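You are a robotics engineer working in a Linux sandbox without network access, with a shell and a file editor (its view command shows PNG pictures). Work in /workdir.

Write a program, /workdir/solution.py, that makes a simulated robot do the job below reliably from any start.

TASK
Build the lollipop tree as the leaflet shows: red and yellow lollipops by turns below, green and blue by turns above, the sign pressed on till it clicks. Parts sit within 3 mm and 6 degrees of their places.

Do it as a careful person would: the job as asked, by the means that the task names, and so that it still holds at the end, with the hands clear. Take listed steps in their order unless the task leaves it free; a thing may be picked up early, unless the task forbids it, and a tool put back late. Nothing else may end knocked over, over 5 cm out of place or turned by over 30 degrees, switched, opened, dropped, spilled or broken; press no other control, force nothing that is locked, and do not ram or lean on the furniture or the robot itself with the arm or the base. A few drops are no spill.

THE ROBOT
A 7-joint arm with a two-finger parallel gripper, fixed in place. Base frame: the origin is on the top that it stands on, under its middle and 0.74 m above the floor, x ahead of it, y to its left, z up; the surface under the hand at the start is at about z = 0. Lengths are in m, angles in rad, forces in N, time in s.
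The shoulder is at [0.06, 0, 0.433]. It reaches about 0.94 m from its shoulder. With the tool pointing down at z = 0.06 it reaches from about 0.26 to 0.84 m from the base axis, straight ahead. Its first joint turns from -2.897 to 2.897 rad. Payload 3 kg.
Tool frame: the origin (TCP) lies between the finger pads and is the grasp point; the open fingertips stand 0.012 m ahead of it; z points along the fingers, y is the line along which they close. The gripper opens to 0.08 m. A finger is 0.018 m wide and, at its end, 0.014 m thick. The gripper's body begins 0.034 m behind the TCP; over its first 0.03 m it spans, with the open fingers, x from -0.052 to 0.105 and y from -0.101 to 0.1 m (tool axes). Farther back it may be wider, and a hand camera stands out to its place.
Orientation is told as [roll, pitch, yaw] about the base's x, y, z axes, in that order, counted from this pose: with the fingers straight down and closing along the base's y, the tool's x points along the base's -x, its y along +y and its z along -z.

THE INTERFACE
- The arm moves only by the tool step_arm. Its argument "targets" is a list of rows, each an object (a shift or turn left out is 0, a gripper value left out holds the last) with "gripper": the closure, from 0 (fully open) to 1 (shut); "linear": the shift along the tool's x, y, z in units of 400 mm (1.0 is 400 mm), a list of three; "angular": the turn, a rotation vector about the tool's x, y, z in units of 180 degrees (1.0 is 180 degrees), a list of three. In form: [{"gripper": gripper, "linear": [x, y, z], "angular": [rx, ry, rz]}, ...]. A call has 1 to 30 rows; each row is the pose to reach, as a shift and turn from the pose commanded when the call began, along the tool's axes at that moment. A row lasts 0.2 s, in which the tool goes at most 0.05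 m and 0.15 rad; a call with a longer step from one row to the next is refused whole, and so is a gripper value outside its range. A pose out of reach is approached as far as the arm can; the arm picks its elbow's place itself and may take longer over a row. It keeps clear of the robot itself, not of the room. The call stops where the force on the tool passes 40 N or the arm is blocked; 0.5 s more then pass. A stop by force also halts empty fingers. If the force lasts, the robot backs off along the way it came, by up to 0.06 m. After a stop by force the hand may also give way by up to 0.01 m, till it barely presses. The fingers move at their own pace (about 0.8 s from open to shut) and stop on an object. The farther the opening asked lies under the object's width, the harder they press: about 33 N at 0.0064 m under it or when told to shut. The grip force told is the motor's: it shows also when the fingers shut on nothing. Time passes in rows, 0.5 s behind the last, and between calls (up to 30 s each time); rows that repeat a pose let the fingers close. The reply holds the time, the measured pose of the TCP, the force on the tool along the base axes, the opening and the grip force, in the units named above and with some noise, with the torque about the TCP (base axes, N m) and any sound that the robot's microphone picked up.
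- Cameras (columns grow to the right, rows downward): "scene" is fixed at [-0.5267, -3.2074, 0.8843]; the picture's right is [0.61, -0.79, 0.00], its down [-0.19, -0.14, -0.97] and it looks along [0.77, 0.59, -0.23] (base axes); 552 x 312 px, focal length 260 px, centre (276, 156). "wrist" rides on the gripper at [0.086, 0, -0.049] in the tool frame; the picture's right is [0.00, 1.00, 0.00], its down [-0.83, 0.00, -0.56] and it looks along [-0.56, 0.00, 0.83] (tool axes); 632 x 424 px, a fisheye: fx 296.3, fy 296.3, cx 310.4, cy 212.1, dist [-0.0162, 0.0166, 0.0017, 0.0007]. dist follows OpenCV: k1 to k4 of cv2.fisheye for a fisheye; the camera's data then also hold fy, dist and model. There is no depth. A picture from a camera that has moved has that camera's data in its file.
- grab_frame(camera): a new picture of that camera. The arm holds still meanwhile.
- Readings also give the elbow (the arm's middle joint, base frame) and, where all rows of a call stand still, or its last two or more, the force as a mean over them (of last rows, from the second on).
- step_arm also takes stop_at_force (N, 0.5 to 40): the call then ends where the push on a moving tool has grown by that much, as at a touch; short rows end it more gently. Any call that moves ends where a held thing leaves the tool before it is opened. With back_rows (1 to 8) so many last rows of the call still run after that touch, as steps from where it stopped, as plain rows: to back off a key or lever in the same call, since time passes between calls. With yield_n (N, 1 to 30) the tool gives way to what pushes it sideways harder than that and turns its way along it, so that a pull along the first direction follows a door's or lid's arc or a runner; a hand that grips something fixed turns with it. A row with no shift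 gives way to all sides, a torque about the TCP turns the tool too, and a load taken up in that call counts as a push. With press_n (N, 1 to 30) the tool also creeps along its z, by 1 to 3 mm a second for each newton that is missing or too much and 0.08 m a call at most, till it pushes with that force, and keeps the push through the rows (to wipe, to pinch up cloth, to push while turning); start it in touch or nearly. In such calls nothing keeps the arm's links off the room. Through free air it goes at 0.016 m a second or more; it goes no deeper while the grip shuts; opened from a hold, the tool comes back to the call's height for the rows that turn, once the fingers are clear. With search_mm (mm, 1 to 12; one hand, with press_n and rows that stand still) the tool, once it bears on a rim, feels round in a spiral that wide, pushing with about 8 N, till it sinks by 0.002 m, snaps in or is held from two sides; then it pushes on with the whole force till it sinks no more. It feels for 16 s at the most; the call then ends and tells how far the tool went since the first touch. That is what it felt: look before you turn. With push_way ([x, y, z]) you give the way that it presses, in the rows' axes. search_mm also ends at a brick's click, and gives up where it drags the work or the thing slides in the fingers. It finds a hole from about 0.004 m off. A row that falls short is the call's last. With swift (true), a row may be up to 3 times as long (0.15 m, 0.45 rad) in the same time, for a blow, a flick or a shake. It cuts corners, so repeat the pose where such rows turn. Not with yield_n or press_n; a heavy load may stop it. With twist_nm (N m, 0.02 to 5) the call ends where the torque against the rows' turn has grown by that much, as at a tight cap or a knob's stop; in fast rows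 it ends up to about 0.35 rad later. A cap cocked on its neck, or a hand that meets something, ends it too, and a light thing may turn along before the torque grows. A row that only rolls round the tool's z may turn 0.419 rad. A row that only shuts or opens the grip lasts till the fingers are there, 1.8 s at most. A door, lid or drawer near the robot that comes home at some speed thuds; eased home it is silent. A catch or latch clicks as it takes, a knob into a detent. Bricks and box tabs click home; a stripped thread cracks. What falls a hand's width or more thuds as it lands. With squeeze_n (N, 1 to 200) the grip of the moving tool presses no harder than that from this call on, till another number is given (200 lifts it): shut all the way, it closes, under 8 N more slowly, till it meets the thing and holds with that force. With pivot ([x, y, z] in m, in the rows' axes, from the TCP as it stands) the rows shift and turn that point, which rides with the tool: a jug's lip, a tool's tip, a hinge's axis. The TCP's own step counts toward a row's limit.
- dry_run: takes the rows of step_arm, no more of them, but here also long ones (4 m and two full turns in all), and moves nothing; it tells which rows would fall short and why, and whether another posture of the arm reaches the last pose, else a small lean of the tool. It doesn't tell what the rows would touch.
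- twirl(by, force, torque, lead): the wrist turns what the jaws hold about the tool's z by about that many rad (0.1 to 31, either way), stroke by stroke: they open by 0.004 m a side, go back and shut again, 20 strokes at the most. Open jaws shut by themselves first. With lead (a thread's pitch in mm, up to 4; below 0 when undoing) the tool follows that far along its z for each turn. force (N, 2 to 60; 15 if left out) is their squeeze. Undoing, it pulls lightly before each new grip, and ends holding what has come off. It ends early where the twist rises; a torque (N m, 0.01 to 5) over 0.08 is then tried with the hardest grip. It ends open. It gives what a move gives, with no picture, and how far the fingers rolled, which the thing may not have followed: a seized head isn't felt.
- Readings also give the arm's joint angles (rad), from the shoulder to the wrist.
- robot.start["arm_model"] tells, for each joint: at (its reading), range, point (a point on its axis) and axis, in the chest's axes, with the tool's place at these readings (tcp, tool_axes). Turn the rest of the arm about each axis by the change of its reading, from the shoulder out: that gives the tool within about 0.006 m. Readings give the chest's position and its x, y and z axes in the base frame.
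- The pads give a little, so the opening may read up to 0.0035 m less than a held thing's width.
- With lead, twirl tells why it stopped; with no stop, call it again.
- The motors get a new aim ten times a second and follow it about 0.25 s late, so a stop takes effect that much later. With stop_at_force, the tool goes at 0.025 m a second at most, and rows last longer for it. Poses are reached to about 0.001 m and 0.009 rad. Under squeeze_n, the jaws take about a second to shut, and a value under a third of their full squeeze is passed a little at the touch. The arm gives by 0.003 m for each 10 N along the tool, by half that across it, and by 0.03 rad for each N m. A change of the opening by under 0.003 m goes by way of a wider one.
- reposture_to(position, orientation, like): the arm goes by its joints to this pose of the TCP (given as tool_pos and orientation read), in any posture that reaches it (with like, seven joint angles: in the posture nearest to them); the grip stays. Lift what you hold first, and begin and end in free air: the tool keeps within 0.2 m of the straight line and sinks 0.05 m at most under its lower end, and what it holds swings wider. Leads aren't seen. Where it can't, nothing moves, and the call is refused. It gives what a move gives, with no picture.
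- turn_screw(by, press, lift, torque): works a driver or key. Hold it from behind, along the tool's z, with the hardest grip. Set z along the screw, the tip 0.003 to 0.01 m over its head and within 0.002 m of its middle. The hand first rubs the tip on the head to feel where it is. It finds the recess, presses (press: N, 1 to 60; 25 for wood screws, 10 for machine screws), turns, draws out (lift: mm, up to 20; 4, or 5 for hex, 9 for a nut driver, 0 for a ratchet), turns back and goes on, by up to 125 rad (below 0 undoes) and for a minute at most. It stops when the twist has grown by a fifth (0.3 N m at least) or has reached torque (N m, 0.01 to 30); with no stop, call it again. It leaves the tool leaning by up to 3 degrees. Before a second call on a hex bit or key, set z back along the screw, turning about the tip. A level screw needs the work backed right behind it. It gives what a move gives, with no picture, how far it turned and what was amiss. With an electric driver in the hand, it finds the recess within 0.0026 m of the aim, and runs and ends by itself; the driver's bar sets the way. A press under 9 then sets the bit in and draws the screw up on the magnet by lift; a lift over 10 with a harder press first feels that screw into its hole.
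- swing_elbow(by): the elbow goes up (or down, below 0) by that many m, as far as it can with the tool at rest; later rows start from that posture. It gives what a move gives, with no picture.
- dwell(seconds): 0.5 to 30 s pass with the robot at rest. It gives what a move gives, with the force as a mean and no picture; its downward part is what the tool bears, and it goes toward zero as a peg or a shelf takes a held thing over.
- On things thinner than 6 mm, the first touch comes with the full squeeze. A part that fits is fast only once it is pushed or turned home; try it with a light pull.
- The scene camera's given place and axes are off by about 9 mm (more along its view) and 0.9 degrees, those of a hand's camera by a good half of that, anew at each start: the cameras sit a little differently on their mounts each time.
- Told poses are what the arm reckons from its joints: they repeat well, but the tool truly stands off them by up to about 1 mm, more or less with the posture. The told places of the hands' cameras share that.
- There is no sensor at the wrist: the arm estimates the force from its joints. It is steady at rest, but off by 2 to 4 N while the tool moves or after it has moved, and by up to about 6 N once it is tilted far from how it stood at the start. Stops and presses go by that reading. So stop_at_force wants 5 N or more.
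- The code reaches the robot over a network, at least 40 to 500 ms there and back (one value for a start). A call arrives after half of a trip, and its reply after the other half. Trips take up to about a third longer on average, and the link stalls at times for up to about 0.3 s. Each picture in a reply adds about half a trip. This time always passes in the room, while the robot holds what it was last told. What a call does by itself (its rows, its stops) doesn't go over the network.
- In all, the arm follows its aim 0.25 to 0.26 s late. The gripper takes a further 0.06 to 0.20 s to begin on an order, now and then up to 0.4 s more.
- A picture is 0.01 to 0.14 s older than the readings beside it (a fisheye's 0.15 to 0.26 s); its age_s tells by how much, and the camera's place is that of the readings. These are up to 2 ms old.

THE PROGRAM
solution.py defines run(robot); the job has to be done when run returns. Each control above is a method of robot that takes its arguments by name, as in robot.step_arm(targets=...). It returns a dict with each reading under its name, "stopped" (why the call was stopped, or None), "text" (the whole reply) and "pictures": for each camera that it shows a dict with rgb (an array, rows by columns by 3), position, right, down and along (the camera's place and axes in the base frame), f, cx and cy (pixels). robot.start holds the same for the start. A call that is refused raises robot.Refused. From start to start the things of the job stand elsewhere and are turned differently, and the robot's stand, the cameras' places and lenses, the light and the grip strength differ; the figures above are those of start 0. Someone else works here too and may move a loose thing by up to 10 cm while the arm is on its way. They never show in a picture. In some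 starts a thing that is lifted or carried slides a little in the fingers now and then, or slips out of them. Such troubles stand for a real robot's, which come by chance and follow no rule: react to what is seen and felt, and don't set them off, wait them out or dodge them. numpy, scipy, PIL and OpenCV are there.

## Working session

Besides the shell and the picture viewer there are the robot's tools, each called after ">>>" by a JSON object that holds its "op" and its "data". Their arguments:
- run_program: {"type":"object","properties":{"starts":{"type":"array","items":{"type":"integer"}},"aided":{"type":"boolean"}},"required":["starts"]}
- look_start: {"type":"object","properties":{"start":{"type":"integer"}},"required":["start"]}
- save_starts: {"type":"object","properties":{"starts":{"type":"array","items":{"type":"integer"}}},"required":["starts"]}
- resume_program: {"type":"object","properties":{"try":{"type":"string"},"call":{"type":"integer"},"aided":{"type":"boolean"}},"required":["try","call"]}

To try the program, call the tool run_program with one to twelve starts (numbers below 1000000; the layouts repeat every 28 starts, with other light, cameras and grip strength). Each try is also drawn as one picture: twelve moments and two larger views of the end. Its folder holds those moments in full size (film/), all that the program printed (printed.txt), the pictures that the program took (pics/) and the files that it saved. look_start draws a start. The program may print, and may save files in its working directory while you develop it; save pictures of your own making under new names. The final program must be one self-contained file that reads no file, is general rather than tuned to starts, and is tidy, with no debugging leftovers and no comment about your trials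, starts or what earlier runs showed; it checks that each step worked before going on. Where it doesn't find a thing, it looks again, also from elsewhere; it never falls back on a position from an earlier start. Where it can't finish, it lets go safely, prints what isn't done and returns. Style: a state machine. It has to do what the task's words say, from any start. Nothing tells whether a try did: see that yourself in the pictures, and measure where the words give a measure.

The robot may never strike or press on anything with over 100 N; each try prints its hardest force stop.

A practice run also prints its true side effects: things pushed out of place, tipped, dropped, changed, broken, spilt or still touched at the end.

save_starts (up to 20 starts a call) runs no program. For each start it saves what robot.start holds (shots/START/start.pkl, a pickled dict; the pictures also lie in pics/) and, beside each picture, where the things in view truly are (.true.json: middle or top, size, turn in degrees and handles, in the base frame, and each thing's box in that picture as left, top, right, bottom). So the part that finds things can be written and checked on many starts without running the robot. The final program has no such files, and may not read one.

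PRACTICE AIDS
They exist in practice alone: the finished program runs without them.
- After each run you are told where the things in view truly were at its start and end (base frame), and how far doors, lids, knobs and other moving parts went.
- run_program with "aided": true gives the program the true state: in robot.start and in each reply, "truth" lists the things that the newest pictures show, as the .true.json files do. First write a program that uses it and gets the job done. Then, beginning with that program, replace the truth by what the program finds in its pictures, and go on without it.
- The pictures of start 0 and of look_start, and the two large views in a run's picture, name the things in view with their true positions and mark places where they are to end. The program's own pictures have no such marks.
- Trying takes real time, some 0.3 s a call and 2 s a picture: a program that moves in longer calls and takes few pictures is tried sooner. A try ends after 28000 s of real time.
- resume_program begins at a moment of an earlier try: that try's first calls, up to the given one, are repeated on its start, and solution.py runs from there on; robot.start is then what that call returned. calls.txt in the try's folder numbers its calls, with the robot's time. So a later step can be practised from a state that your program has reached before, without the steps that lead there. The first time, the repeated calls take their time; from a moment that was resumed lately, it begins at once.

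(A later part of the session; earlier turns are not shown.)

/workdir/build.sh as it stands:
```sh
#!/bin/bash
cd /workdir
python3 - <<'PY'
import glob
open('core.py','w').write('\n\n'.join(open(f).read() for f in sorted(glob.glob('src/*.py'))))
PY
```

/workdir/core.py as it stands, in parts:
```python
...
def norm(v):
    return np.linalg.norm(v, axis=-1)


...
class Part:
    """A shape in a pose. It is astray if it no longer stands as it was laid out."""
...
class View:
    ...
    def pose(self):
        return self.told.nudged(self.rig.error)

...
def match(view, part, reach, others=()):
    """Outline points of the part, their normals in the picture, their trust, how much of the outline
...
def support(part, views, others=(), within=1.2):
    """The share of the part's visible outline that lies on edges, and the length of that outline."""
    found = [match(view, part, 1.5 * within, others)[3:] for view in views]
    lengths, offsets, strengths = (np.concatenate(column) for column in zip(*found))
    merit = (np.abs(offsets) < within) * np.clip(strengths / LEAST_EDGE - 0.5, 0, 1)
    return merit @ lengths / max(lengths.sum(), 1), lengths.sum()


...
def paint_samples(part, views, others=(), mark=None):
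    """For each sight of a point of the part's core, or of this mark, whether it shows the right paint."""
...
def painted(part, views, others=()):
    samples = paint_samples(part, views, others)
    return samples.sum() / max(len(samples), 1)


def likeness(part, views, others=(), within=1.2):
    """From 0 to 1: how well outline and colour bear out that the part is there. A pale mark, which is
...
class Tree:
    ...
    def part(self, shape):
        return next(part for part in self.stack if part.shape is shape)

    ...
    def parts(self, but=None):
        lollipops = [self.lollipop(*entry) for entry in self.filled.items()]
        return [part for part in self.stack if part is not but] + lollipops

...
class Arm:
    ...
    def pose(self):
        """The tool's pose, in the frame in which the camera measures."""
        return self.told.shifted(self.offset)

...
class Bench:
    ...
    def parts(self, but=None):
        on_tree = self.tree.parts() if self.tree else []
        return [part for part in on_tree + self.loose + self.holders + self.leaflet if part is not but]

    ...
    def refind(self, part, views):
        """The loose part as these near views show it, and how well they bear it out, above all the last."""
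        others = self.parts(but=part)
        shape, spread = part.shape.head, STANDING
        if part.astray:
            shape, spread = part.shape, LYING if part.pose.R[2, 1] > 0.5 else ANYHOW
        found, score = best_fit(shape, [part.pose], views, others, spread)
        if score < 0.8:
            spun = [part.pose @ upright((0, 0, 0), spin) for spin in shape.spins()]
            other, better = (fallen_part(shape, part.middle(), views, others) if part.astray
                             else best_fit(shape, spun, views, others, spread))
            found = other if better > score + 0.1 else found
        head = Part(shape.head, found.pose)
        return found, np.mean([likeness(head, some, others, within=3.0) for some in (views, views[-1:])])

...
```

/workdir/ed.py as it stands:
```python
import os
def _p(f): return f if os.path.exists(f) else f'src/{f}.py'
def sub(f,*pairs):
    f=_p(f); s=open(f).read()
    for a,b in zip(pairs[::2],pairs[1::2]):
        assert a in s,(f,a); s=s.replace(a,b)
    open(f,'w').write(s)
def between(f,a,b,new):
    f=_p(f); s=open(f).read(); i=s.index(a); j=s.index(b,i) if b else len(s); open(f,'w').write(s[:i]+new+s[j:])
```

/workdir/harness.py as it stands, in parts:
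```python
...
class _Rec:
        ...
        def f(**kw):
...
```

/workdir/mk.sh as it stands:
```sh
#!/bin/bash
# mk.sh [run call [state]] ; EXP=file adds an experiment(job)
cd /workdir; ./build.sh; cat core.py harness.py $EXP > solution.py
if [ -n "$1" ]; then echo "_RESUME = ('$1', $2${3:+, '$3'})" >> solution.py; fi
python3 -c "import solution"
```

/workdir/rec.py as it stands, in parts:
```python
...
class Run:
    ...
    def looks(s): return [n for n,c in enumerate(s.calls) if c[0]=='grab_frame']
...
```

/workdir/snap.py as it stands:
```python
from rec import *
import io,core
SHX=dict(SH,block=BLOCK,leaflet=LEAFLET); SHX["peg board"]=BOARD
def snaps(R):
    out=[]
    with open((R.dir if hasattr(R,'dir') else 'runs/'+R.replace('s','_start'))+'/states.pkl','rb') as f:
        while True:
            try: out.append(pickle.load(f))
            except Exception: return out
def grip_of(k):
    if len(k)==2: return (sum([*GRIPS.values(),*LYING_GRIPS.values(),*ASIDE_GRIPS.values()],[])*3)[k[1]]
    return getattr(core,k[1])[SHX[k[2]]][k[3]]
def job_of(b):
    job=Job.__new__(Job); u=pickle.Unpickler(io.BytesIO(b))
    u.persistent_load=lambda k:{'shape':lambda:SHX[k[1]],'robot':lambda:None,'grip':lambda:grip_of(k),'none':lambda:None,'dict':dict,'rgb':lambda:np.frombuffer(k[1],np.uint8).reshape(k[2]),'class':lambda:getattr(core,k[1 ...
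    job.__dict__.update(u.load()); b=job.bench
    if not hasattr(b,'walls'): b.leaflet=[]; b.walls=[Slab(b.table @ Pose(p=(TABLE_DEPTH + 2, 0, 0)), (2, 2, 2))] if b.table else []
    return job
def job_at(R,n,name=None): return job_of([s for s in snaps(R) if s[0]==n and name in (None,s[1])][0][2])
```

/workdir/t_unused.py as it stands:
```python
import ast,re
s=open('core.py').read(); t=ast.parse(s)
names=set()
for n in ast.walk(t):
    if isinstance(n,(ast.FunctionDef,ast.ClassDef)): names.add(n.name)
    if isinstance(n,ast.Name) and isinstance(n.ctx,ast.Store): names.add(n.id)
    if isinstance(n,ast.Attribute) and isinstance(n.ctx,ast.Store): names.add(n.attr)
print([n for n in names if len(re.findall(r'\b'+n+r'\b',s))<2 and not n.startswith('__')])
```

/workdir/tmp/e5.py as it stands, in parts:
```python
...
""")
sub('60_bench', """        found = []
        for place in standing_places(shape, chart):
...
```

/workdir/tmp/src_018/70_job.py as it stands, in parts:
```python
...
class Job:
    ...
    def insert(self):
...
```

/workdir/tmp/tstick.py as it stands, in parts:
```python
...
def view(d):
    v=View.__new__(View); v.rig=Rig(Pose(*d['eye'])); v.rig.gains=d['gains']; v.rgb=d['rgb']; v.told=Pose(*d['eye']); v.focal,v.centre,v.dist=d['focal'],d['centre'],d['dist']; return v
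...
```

```bash
cd /workdir; grep -h -B3 "did not meet the bottom" runs/03[1-3]_*/log.txt | grep "push\|call" | cut -c1-150 | paste - - | awk '{print $2,$7,$8,$(NF-4),$(NF-3),$(NF-2),$NF}' | head -60; sed -n 100,143p src/45_tree.py
```

```text
322 row 10: [1.4, -0.9, -0.4] 18.5
-6.6 stopped in heard: None [1.7, 0.9]
19.8      push 19.8	   push -6.5 push 19.8 -6.5
-7.3      push -7.3	   push -7.5 push -7.3 -7.5
-6.5      push -6.5	   push -7.1 push -6.5 -7.1
-7.3      push -7.3	   push -7.4 push -7.3 -7.4
369 row 8: [0.1, -0.2, 1.7] 19.9
266 row 9: [-0.8, 0.0, 1.2] 19.1
-7.2 stopped in heard: None [-0.6, 1.6]
19.4 stopped in heard: None [1.9, 1.6]
20.0 stopped in heard: None [0.9, 0.0]
16.4 stopped in heard: None [1.3, -0.5]
20.6 stopped in heard: None [-2.5, 0.4]
19.7 stopped in heard: None [-1.1, 0.5]
20.4 stopped in heard: None [-2.3, 2.0]
20.8 stopped in heard: None [4.6, 1.5]
21.5 stopped in heard: None [0.0, -0.5]
18.5 stopped in heard: None [0.2, 0.2]
19.4 stopped in heard: None [-1.2, 0.1]
17.9 stopped in heard: None [-1.2, 2.1]
11.0 stopped in heard: None [-2.4, 0.5]
18.9 stopped in heard: None [-0.9, 0.7]
17.0 stopped in heard: None [-2.7, 1.0]
19.8 stopped in heard: None [-1.6, 1.6]
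20.5 stopped in heard: None [-1.3, 1.3]
19.5 stopped in heard: None [-0.8, 3.8]
17.6 stopped in heard: None [0.2, 3.3]
20.3 stopped in heard: None [0.9, 1.8]
19.9 stopped in heard: None [-1.1, 0.6]
20.0 stopped in heard: None [-5.2, 1.7]
8.4 stopped in heard: None [-0.3, 2.8]
19.5 stopped in heard: None [1.1, 1.4]
20.0 stopped in heard: None [-4.4, 2.6]
21.4 stopped in heard: None [-0.8, 3.6]
19.4 stopped in heard: None [-1.9, 1.0]
17.7 stopped in heard: None [0.5, 3.1]
20.7 stopped in heard: None [-1.4, 1.7]
17.7 stopped in heard: None [0.7, 3.8]
        others = self.parts(but=part)
        if len(paint_samples(part, views, others)) < 2 or support(part, views, others)[1] < 40:
            return None
        found, score = self.measure(part.shape, part.pose.yaw, views, others)
        if score < 0.5:
            return False
        self.shift_to(part, found.pose)
        parts = set(self.parts())
        heads = [other for other in parts if other.shape.paint in TIER_PAINTS.get(part.shape, ())]
        samples = [sample for head in heads for sample in paint_samples(head, views, parts - {head})]
        return len(samples) < 12 or bool(np.mean(samples) > 0.3)

    def take_on(self, shape, yaw, views):
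        """Adds the shape to the stack if the views show it at its seat, and tells so."""
        found, score = self.measure(shape, yaw, views, self.stack[1:])
        if score < 0.5 or norm(found.pose.p - self.seat(shape).p) > 0.005:
            return False
        self.stack.append(Part(shape, self.seat(shape, found.pose.yaw)))
        return True

    def fill(self, socket, paint, views):
        """Notes the lollipop in the socket if the views show it there, and tells so."""
        if painted(self.lollipop(socket, paint), views, self.stack) > 0.45:
            self.filled[socket] = paint
        return self.filled.get(socket) == paint

    def locate(self, chart, clicked):
        """Finds the tree on the chart and reads anew what is on it; tells whether it was found."""
        views = chart.views
        for shape in self.unstacked()[:1]:
            if shape is not SIGN or clicked:
                self.take_on(shape, 0.0, views)
        guide = self.guide
        places = [guide.pose.p, *standing_places(guide.shape, chart, SEATS.get(guide.shape, 0.0))]
        poses = [upright(place, guide.pose.yaw + spin) for place in places for spin in guide.shape.spins()]
        found, score = best_fit(guide.shape, poses, views)
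        if score < 0.4:
            return False
        self.shift_to(guide, found.pose)
        self.filled = {}
        for part in self.stack[:0:-1]:
            if part.shape.period:
                others = self.parts(but=part)
                part.pose = self.seat(part.shape, self.measure(part.shape, part.pose.yaw, views, others)[0].pose.yaw)awk: cmd. line:1: (FILENAME=- FNR=39) fatal: attempt to access field -2
```

```bash
cd /workdir; python3 rec.py 033s169 3 0.7 - 366 368 370; cp tmp/m1.png tmp/m2.png; python3 rec.py 033s173 3 0.7 - 466 468 470 587 590 593; grep -A14 "is not where it was" runs/033_start169/log.txt | grep -v travel | cut -c1-250;  grep -A40 "is not where it was" runs/033_start169/log.txt | grep "fit@.*head" | cut -c1-250
```

```text
   SETBACK The red lollipop is not where it was. | 
[370] t=680 recover red lollipop
[371] t=684 survey red lollipop
[373] t=686 search red lollipop
   fit@415 red head x1 score 0.56 shift [-1.2, 0.6, -0.0] turn [0.0, 0.0, -0.0]
   fit@415 red head x1 score 0.56 shift [-1.2, 0.6, -0.0] turn [0.0, 0.0, -0.0]
   fit@417 red head x1 score 0.54 shift [-0.1, -0.6, -0.1] turn [0.0, 0.0, -0.0]
   fit@417 red head x1 score 0.54 shift [-0.1, -0.6, -0.1] turn [0.0, 0.0, -0.0]
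   fit@419 red head x1 score 0.49 shift [-0.1, 0.4, -0.1] turn [0.0, 0.0, 0.0]
   fit@419 red head x1 score 0.49 shift [-0.1, 0.4, -0.1] turn [0.0, 0.0, 0.0]
   fit@423 held red head x22 score 0.62 shift [-2.9, 0.2, 4.8] turn [-0.0, -0.0, -0.0]
   fit@426 held red head x22 score 0.87 shift [-0.8, 0.1, 4.5] turn [-0.0, -0.0, -0.0]
```

View /workdir/tmp/m2.png

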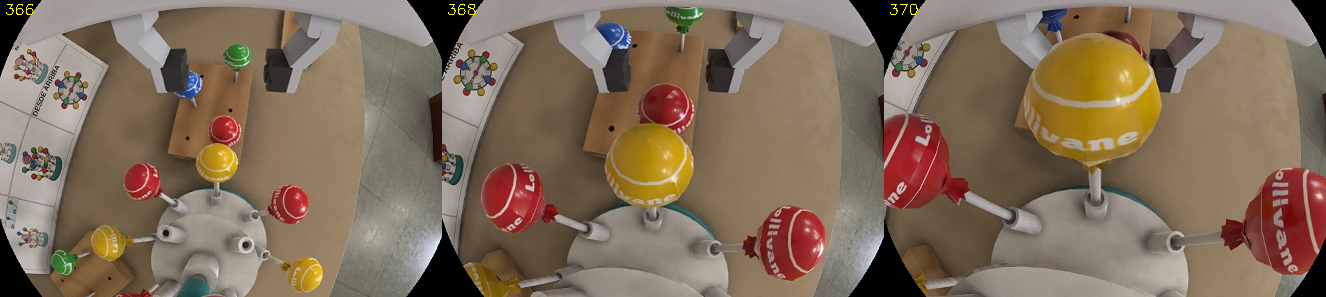

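View /workdir/tmp/m1.png

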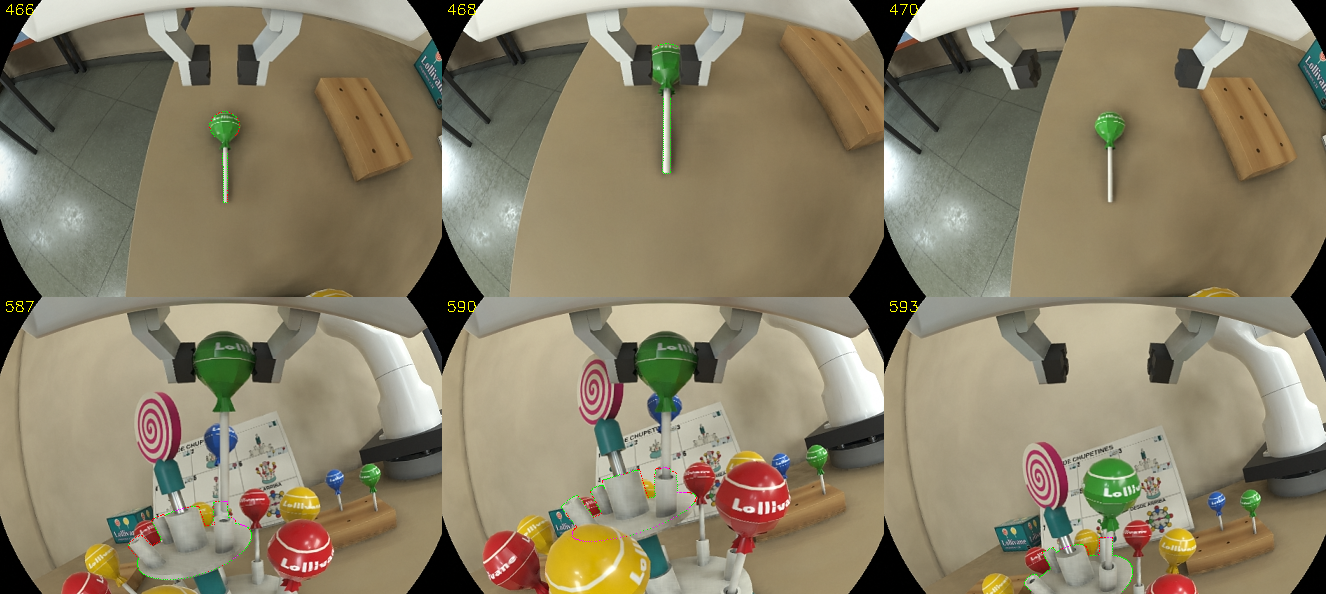

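```bash
cd /workdir; cat src/35_fit.py
```

```text
# ---------------------------------------------------------------- fitting outlines

LEVEL = np.array([0.02, 0.02, 2e-5, 2e-4, 2e-4, 0.3])
STANDING = np.array([0.01, 0.01, 0.0004, 0.002, 0.002, 0.2])
ANYHOW = np.array([0.008, 0.008, 0.008, 0.04, 0.2, 0.2])
LYING = np.array([0.008, 0.008, 2e-5, 2e-4, 0.2, 2e-3])
ON_POLE = np.array([0.005, 0.005, 0.0004, 0.03, 0.03, 0.1])
IN_HAND = np.array([0.0005, 0.0005, 0.0005, 0.04, 0.04, 0.1])
SLID = np.array([0.004, 0.001, 0.004, 0.04, 0.1, 0.1])
SLIDES = np.arange(-0.0045, 0.028, 0.0015)
PIVOTS = np.arange(-8, 9) * 0.08
TWISTS = np.arange(-8, 9) * 0.05
SWINGS = turn([(0.014 * roll, 0.014 * pitch, 0) for roll in range(-30, 31) for pitch in range(-57, 58)])
MOUNT_SPREAD = np.array([0.006] * 3 + [0.012] * 3)
LEAST_EDGE = 5.0


def match(view, part, reach, others=()):
    """Outline points of the part, their normals in the picture, their trust, how much of the outline
    each stands for, and the offsets and strengths of the edges found near them."""
    eye = view.pose.p
    spacing = 2.5 * norm(eye - part.middle()) / view.focal[0]
    points, tangents, outward, contrast, trust = part.shape.outline(part.pose.inverse()(eye), spacing)
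    points = part.pose(points)
    seen = view.shows(points, others)
    points, tangents, outward = points[seen], tangents[seen] @ part.pose.R.T, outward[seen] @ part.pose.R.T
    if not len(points):
        return (points, np.zeros((0, 2))) + (np.zeros(0),) * 4
    pixels = view.project(points)
    along = view.project(points + spacing / 25 * tangents) - pixels
    normals = unit(along)[:, ::-1] * [1, -1]
    normals *= np.sign(np.sum((view.project(points + 1e-4 * outward) - pixels) * normals, 1))[:, None]
    return (points, normals, trust[seen], 10 * norm(along)) + view.edges(pixels, normals, contrast[seen], reach)


def support(part, views, others=(), within=1.2):
    """The share of the part's visible outline that lies on edges, and the length of that outline."""
    found = [match(view, part, 1.5 * within, others)[3:] for view in views]
    lengths, offsets, strengths = (np.concatenate(column) for column in zip(*found))
    merit = (np.abs(offsets) < within) * np.clip(strengths / LEAST_EDGE - 0.5, 0, 1)
    return merit @ lengths / max(lengths.sum(), 1), lengths.sum()


def exposure(part, views, others):
    """The share of the part's outline that the others do not hide."""
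    return support(part, views, others)[1] / max(support(part, views)[1], 1)


def fit(parts, views, spread=LEVEL, reaches=(6, 4, 2, 2), others=(), calibrate=False):
    """Moves the parts until their outlines lie on the edges in the views. `spread` tells how far
    each may shift, and turn about its own axes. With calibrate, the camera's seat is solved too."""
    rig, count = views[0].rig, len(parts)
    priors = [part.pose for part in parts]
    firmness = np.concatenate([np.tile(spread, count), MOUNT_SPREAD if calibrate else np.full(6, 1e-9)]) ** -2.0
    for reach in reaches:
        rows, offsets, weights = [], [], []
        for k, part in enumerate(parts):
            for view in views:
                points, normals, trust, _, offset, strength = match(view, part, reach, others)
                pixels, eye = view.project(points), view.pose
                slope = np.stack([np.sum((view.project(points + 1e-5 * way) - pixels) * normals, 1) / 1e-5
                                  for way in np.eye(3)], 1)
                row = np.zeros((len(points), 6 * count + 6))
                row[:, 6 * k:6 * k + 6] = np.hstack([slope, np.cross(points - part.pose.p, slope) @ part.pose.R])
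                row[:, -6:] = -np.hstack([slope @ eye.R, np.cross(points - eye.p, slope) @ eye.R])
                rows.append(row)
                offsets.append(offset)
                weights.append(trust * np.clip(strength / LEAST_EDGE - 0.7, 0, 2) / 2)
        rows, offsets, weights = np.vstack(rows), np.concatenate(offsets), np.concatenate(weights)
        moves = [np.append(part.pose.p - old.p, turn_of(old.R.T @ part.pose.R)) for old, part in zip(priors, parts)]
        strayed = np.concatenate(moves + [rig.error * calibrate])
        step = np.zeros(len(firmness))
        for scale in np.geomspace(reach, max(reach / 5, 0.4), 6):
            weighted = rows.T * (weights / (1 + ((offsets - rows @ step) / scale) ** 2) ** 1.5)
            step = np.linalg.solve(weighted @ rows + np.diag(firmness), weighted @ offsets - firmness * strayed)
        for part, twist in zip(parts, step.reshape(-1, 6)):
            part.pose = Pose(part.pose.R @ turn(twist[3:]), part.pose.p + twist[:3])
        if calibrate:
            rig.error = rig.error + step[-6:]


def paint_samples(part, views, others=(), mark=None):
    """For each sight of a point of the part's core, or of this mark, whether it shows the right paint."""
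    paint, points = mark[:2] if mark else (part.shape.paint, part.shape.core)
    points, samples = part.pose(points), []
    for view in views:
        shown = view.shows(points, others)
        if mark:
            shown &= ~part.shape.covers(mark[1], part.pose.inverse()(view.pose.p))
        samples.append(view.paint_at(paint, view.project(points))[shown])
    return np.concatenate(samples)


def painted(part, views, others=()):
    samples = paint_samples(part, views, others)
    return samples.sum() / max(len(samples), 1)


def likeness(part, views, others=(), within=1.2):
    """From 0 to 1: how well outline and colour bear out that the part is there. A pale mark, which is
    lost from afar, does not count."""
    share, tried = support(part, views, others, within)
    samples = [paint_samples(part, views, others, mark) for mark in part.shape.marks if mark[0] != 'pale']
    samples += [paint_samples(part, views, others)] * (part.shape.paint != 'white')
    return share * min(tried / 20, 1) * min([seen.mean() for seen in samples if len(seen)] + [0.4]) / 0.4


def evidence(part, views, others=(), within=1.2):
    """Ranks poses of one part: the more of its outline is borne out, and the less isn't, the better."""
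    return (likeness(part, views, others, within) - 0.35) * support(part, views, others, within)[1]


def best_fit(shape, poses, views, others=(), spread=LEVEL, reaches=(8, 5, 3, 2), within=2.0):
    """The part fitted from the most promising of these poses, and its likeness."""
    parts = [Part(shape, pose) for pose in poses]
    for part in parts:
        fit([part], views, spread, reaches[:2], others)
    best = parts[0] if len(parts) == 1 else max(parts, key=lambda part: evidence(part, views, others, 1.5 * within))
    fit([best], views, spread, reaches[2:], others)
    return best, likeness(best, views, others, within)


def lower_end(part):
    return part.pose(part.shape.box[0, 0] * UP)


def print_stays(before, after, head):
    """Whether the white print on the head of a held lollipop is where it was in the earlier picture."""
    x, y = np.rint(before.of_load().project(head)).astype(int)
    whiteness = [cv2.GaussianBlur(rgb.min(2) / (rgb.max(2) + 20), (0, 0), 1)
                 for rgb in np.float32([before.rgb, after.rgb])]
    then, now = (image - cv2.GaussianBlur(image, (0, 0), 3) for image in whiteness)
    scores = cv2.matchTemplate(now[y - 42:y + 42, x - 36:x + 36], then[y - 32:y + 32, x - 28:x + 28],
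                               cv2.TM_CCOEFF_NORMED).max(1)
    return scores.max() > 0.5 and abs(scores.argmax() - 10) <= 2


def has_moved(load, before, after):
    """Whether the load sits otherwise in the fingers than it did in the earlier picture. How far it is from
    the camera shows less clearly than the rest."""
    if load.shape.head is not load.shape:
        return not print_stays(before, after, load.pose.p)
    view = after.of_load()
    found, score = best_fit(load.shape, [load.pose], [view], spread=IN_HAND)
    shift, sight = lower_end(found) - lower_end(load), unit(lower_end(load) - view.pose.p)
    return score < 0.6 or norm(shift - 0.5 * (shift @ sight) * sight) > 0.002


def paleness(view):
    """The picture's paleness, without the thin grey fringes where opposite colours meet."""
    rgb = view.balanced(0.7)
    return cv2.morphologyEx(np.clip(rgb.min(2) / (rgb.max(2) + 1), 0.6, 0.82), cv2.MORPH_OPEN,
                            cv2.getStructuringElement(cv2.MORPH_ELLIPSE, (5, 5)))


def along_streak(lollipop, view):
    """A held lollipop's pose, swung about its head so that the stick lies on the pale streak in the
    picture and ends with it; and how clearly that streak and its end stand out, from 0 to 1."""
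    pale, eye, ways = paleness(view), view.pose.p, -SWINGS @ lollipop.axis
    shaft = lollipop.p + np.linspace(0.036, STICK_REACH, 14)[:, None, None] * ways
    bare = unit(shaft - eye) @ unit(lollipop.p - eye) < np.cos(0.24)
    rays = unit(shaft[-1] - eye)
    beside = unit(np.cross(rays, ways))
    onward = np.cross(beside, rays)
    ends = shaft[-1] + onward * STICK_RADIUS * np.abs(np.sum(rays * ways, 1, keepdims=True))
    steps = np.array([0.0004, 0.0008, 0.0014, 0.002, 0.003])[:, None, None] * onward
    on, left, right, within, beyond = (view.sample(pale, view.project(points)) / 0.08 for points in (
        shaft, shaft - 0.003 * beside, shaft + 0.003 * beside, ends - steps, ends + steps))
    streak = np.sum(np.tanh(on - np.maximum(left, right)) * bare, 0) / np.maximum(bare.sum(0), 8)
    end = np.mean(np.tanh(within - beyond), 0)
    best = np.argmax(streak + 0.5 * end - 0.3 * norm(ways + lollipop.axis))
    return Pose(SWINGS[best] @ lollipop.R, lollipop.p), min(streak[best], end[best])


def gauged(load, view, moved):
    """The load as the picture shows it in the fingers, or None if it isn't clearly seen. If it has moved,
    it may have slid down, and turned about the line along which they close or about its own axis."""
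    views, shape = [view.of_load()], load.shape
    twists = [upright((0, 0, 0), twist) for twist in TWISTS if moved and shape in TIER_PAINTS]
    slides = [load.pose.shifted(-slide * view.tool.R[2] * [1, 0, 1]) for slide in (SLIDES if moved else [0])]
    head, _ = best_fit(shape.head, slides + [load.pose @ twist for twist in twists], views,
                       spread=IN_HAND * [1, 1, 1, 0.01, 0.01, 0.01])
    if shape.head is shape:
        hinge = Pose(p=np.clip(head.middle(), -0.007, 0.007))
        pivots = [hinge @ Pose(turn([0, pivot, 0])) @ hinge.inverse() for pivot in (PIVOTS if moved else [0])]
        poses = [pivot @ head.pose for pivot in pivots] + [head.pose @ twist for twist in twists]
        found, score = best_fit(shape, poses, views, spread=IN_HAND)
        if moved:
            found, score = best_fit(shape, [found.pose], views, spread=SLID, reaches=(4, 3, 2, 2, 2))
        return found if score > 0.6 else None
    pose, clearness = along_streak(head.pose, views[0])
    return Part(shape, pose) if clearness > 0.4 else None


def borne_out(found, measures):
    """The measure if one of the others agrees with it, else None. Those of a stick scatter more and are averaged."""
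    tolerance, share = (0.0015, 0.0) if found.shape.head is found.shape else (0.0028, 0.4)
    for other in measures:
        if norm(lower_end(found) - lower_end(other)) < tolerance:
            return Part(found.shape, found.pose.towards(other.pose, share))
    return None
```

```bash
cd /workdir; cat > tmp/v9.py <<'EOF'
import sys; sys.path.insert(0,'/workdir')
from snap import *
for r,n0,ns in (('033s173',461,(466,468)),('033s169',360,(366,368,370))):
    R=Run(r); j=job_at(R,n0,'approach'); views=[]
    for n in ns:
        views.append(R.view(n)); f,s=j.bench.refind(j.part,views); j.part.pose=f.pose; o=j.bench.parts(but=j.part)
        h=Part(f.shape.head,f.pose)
        print(r,n,round(s,2),[ (round(likeness(h,[v],o,3.0),2),np.round(support(h,[v],o,3.0),2),round(painted(h,[v],o),2),len(paint_samples(h,[v],o))) for v in views], round(likeness(h,views,o,3.0),2))
EOF
python3 tmp/v9.py; sed -n 20,105p src/30_camera.py; grep -n "def slabs\|def hides\|def covers\|def beads" -A10 src/25_shapes.py | head -80
```

```text
033s173 466 0.9 [(np.float64(0.9), array([ 0.9 , 41.18]), np.float32(0.98), 16)] 0.9
033s173 468 0.31 [(np.float64(0.85), array([ 0.85, 40.18]), np.float32(0.92), 16), (np.float64(0.0), array([ 0.  , 14.59]), np.float32(0.82), 16)] 0.62
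033s169 366 0.59 [(np.float64(0.59), array([ 0.59, 59.26]), np.float32(1.0), 16)] 0.59
033s169 368 0.6 [(np.float64(0.68), array([ 0.68, 59.26]), np.float32(1.0), 16), (np.float64(0.59), array([  0.59, 101.36]), np.float32(1.0), 16)] 0.62
033s169 370 0.31 [(np.float64(0.68), array([ 0.68, 59.26]), np.float32(1.0), 16), (np.float64(0.59), array([  0.59, 101.36]), np.float32(1.0), 16), (np.float64(0.0), array([ 0.58, 62.52]), np.float32(0.0), 6)] 0.61
    def __init__(self, picture, rig, gap, load=None):
        self.rgb = np.asarray(picture['rgb'], np.uint8)
        self.light = linear(self.rgb)
        self.told, self.rig = told_pose(picture), rig
        self.focal = np.array([picture['f'], picture.get('fy', picture['f'])])
        self.centre = np.array([picture['cx'], picture['cy']])
        self.dist = np.append(np.array(picture.get('dist', np.zeros(4)))[::-1], 1)
        self.size = np.array(self.rgb.shape[1::-1])
        self.hand = np.concatenate([finger_boxes(gap), PALM_BOX])
        self.load, self.masks, self.masks_gains = load, {}, None

    def of_load(self):
        """The same picture in the tool's frame, for measuring the load."""
        view = copy.copy(self)
        view.told, view.load = self.rig.seat, None
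        return view

    @property
    def pose(self):
        return self.told.nudged(self.rig.error)

    @property
    def tool(self):
        return self.told @ self.rig.seat.inverse()

    def project(self, points):
        local = self.pose.inverse()(points)
        radius = np.maximum(norm(local[..., :2]), 1e-9)
        theta = np.minimum(np.arctan2(radius, local[..., 2]), 1.6)
        bent = theta * np.polyval(self.dist, theta * theta)
        return local[..., :2] * (bent / radius)[..., None] * self.focal + self.centre

    def sight(self, points):
        """The points' pixels, and which of them lie within the picture, clear of the hand and its load."""
        pixels = self.project(points).astype(np.float32)
        shown = (np.all((pixels > 3) & (pixels < self.size - 4), -1)
                 & (norm((pixels - self.centre) / self.focal) < 1.03))
        doubtful = shown & (pixels[..., 1] > self.centre[1])
        into_tool = self.tool.inverse()
        shown[doubtful] = ~boxes_between(self.hand, into_tool(self.pose.p), into_tool(points[doubtful]), 0.001)
        if self.load:
            shown[shown] = ~self.load.hides(into_tool(points[shown]), into_tool(self.pose.p))
        return pixels, shown

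    def shows(self, points, others=()):
        """Which points are in sight and not hidden by the other parts."""
        shown = self.sight(points)[1]
        for other in others:
            if shown.any():
                shown &= ~other.hides(points, self.pose.p)
        return shown

    def sample(self, image, pixels):
        flat = np.asarray(pixels, np.float32).reshape(-1, 2)
        block = np.resize(flat, (len(flat) // 1024 + 1, 1024, 2))
        values = cv2.remap(image, block, None, cv2.INTER_LINEAR, borderMode=cv2.BORDER_REPLICATE)
        return values.reshape((-1,) + image.shape[2:])[:len(flat)].reshape(pixels.shape[:-1] + image.shape[2:])

    def balanced(self, blur):
        gains = 1 if self.rig.gains is None else self.rig.gains
        return cv2.GaussianBlur(np.float32(self.rgb), (0, 0), blur) * np.float32(gains)

    def paint_at(self, paint, pixels):
        """1 where the picture has this paint, else 0."""
        if self.masks_gains is not self.rig.gains or not self.masks:
            hsv = cv2.cvtColor(self.balanced(0.8), cv2.COLOR_RGB2HSV)
            self.masks = {name: np.uint8(255) * colour.covers(hsv) for name, colour in PAINTS.items()}
            self.masks_gains = self.rig.gains
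        return self.sample(self.masks[paint], pixels) / np.float32(255)

    def edges(self, pixels, normals, contrast, reach):
        """Offsets along the normals to the nearest fitting edges, and how strong these are."""
        steps = np.arange(-reach - 2, reach + 2.01, 0.5)
        line = pixels[:, None] + steps[:, None] * normals[:, None]
        beside = (normals[:, ::-1] * [1, -1])[:, None]
        profile = sum(self.sample(self.light, line + k * beside) for k in (-1, 0, 1)) / 3
        level = ndimage.uniform_filter1d(profile.mean(2), 17, axis=1, mode='nearest')[..., None] + 0.004
        drop = -ndimage.gaussian_filter1d(np.concatenate([profile, tint(profile)], 2), 1.4, 1, 1, mode='nearest')
        drop = np.concatenate([drop[..., :3] * 232 / level ** 0.55, drop[..., 3:] * 600], 2)
        strength = np.maximum(np.sum(drop * contrast[:, None, :6], 2), contrast[:, 6:] * norm(drop[..., :3]))
        peak = (strength[:, 1:-1] >= strength[:, :-2]) & (strength[:, 1:-1] >= strength[:, 2:])
        merit = peak * (np.minimum(strength, 40) * np.exp(-0.5 * (steps / reach) ** 2))[:, 1:-1]
        row, best = np.arange(len(pixels)), merit.argmax(1) + 1
        before, at, after = (strength[row, best + k] for k in (-1, 0, 1))
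        shift = np.clip(0.25 * (before - after) / np.minimum(before - 2 * at + after, -1e-9), -0.5, 0.5)
        return steps[best] + shift, at * (merit.max(1) > 0)
26:    def covers(self, hsv):
27-        low, high = self.hue
28-        return (((hsv[..., 0] - low) % 360 <= high - low) & (hsv[..., 2] >= self.least_value)
29-                & (hsv[..., 1] >= self.saturation[0]) & (hsv[..., 1] <= self.saturation[1]))
30-
31-
32-PAINTS = {
33-    'table': Paint(TABLE_RGB, (24, 46), (0.25, 0.5), 50),
34-    'white': Paint((190, 178, 165), (0, 360), (0.0, 0.25), 120),
35-    'pale': Paint((190, 178, 165), (0, 360), (0.0, 0.27), 50),
36-    'teal': Paint((45, 115, 112), (145, 200), (0.2, 1.0), 30),
--
100:    def beads(self):
101-        """Spheres (x, y, z, radius) that stand for the drum in clearance checks."""
102-        if self.length > 1.5 * self.radius:
103-            size = min(self.radius, self.length / 2)
104-            heights = np.linspace(size / 2, self.length - size / 2, int(self.length / size / 1.2) + 1)
105-            centres, size = self.start + heights[:, None] * self.axis, self.radius
106-        else:
107-            size = max(self.length / 2, 0.003)
108-            radii = np.arange(self.radius - size, 0, -0.016)
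109-            centres = np.vstack([r * spokes(self.axis, count_round(r, 0.008 if r == radii[0] else 0.016))
110-                                 for r in radii]) + self.start + self.axis * self.length / 2
--
138:    def beads(self):
139-        return np.array([[*self.centre, self.radius]])
140-
141-
142-class Slab:
143-    """A box that reaches `half` each way from its pose."""
144-
145-    trust = 1.0
146-
147-    def __init__(self, pose, half, contrast=None):
148-        self.pose, self.half, self.contrast = pose, np.array(half), contrast
--
163:    def beads(self):
164-        return NO_BEADS
165-
166-
167-class Hole:
168-    """The dark mouth of a bore, seen only from near its axis."""
169-
170-    contrast, trust = DARKER, 1.0
171-
172-    def __init__(self, centre, axis, radius):
173-        self.centre, self.axis, self.radius = np.array(centre, float), axis, radius
--
203:    def covers(self, points, eye):
204-        """Which of its points are hidden by a solid that they do not lie in."""
205-        ways = unit(eye - points)
206-        return np.any([solid.crossed(points, ways, 0.0015) & ~solid.crossed(points, -ways, 0.0)
207-                       for solid in self.solids], 0)
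208-
209-    def outline(self, eye, spacing):
210-        """The visible edges from this eye: points, tangents, outward directions, contrasts, trust."""
211-        drawn = [item for item in self.solids + self.holes if item.contrast is not None]
212-        pieces = [item.outline(eye, spacing) for item in drawn]
213-        points, tangents, outward = (np.concatenate(column) for column in zip(*pieces))
```

```bash
cd /workdir; python3 - <<'EOF'
from ed import *
sub('35_fit','''def likeness(part,''','''def hidden(part, views, others):
    """Whether the views show too little of the part's place to tell if it is there."""
    return len(paint_samples(part, views, others)) < 2 or support(part, views, others)[1] < 40


def likeness(part,''')
sub('45_tree','''        if len(paint_samples(part, views, others)) < 2 or support(part, views, others)[1] < 40:
''','''        if hidden(part, views, others):
''')
sub('60_bench','''        return found, np.mean([likeness(head, some, others, within=3.0) for some in (views, views[-1:])])''',
'''        last = views if hidden(head, views[-1:], others) else views[-1:]
        return found, np.mean([likeness(head, some, others, within=3.0) for some in (views, last)])''')
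EOF
./build.sh; cat > tmp/v10.py <<'EOF'
import sys,re; sys.path.insert(0,'/workdir')
from snap import *
for d in sorted(glob.glob('runs/03[0-3]_start*')):
    L=open(d+'/log.txt').read().split('\n'); st=None; R=None
    for i,l in enumerate(L):
        m=re.match(r'\[(\d+)\] t=\S+ (\w+)',l)
        if m: st=(int(m[1]),m[2])
        if 'SETBACK' in l and 'not where it was' in l and st[1]=='approach':
            R=R or Run(d[5:]); n1=int(re.match(r'\[(\d+)\]',L[i+1])[1]); j=job_at(R,st[0],'approach'); views=[]; out=[]; p0=j.part.pose.p.copy()
            for n in [k for k in R.looks() if st[0]<k<=n1]:
                views.append(R.view(n)); f,s=j.bench.refind(j.part,views); j.part.pose=f.pose; out.append(round(float(s),2))
            nx=[x for x in snaps(R) if x[0]>n1 and x[1]=='choose'][:1]
            dist=min([norm(p.pose.p-p0) for p in job_of(nx[0][2]).bench.loose if p.shape is j.part.shape],default=9) if nx else -1
            print(d[5:],st[0],j.part.shape.name,out,'later seen at',round(dist*1000),'mm',flush=True)
EOF
python3 tmp/v10.py
```

```text
030_start101 192 yellow lollipop [0.96, 0.8, 0.49] later seen at 0 mm
030_start101 239 yellow lollipop [0.95, 0.8, 0.43] later seen at 0 mm
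030_start101 286 red lollipop [0.8, 0.84, 0.83] later seen at 2 mm
030_start111 86 small tier [0.99, 0.31] later seen at 89 mm
031_start132 84 small tier [1.0, 0.34] later seen at 70 mm
032_start153 88 small tier [0.98, 0.34] later seen at 81 mm
033_start169 360 red lollipop [0.59, 0.6, 0.31] later seen at 0 mm
033_start173 461 green lollipop [0.9, 0.62] later seen at 0 mm
033_start175 93 small tier [1.0, 0.29] later seen at 66 mm
033_start175 494 red lollipop [0.0] later seen at 57 mm
033_start181 100 small tier [1.0, 0.29] later seen at 88 mm
033_start184 32 large tier [1.0, 0.35, 0.23] later seen at 74 mm
033_start184 291 yellow lollipop [0.75, 0.62, 0.32] later seen at 1 mm
033_start185 88 small tier [0.99, 0.28] later seen at 71 mm
```

```bash
cd /workdir; ./mk.sh; cp core.py core_034.py; cp -r src src_bak_034; awk 'length>120' core.py; python3 t_unused.py; pgrep -fa "t_sim|t_plan"
```

```text
[]
```

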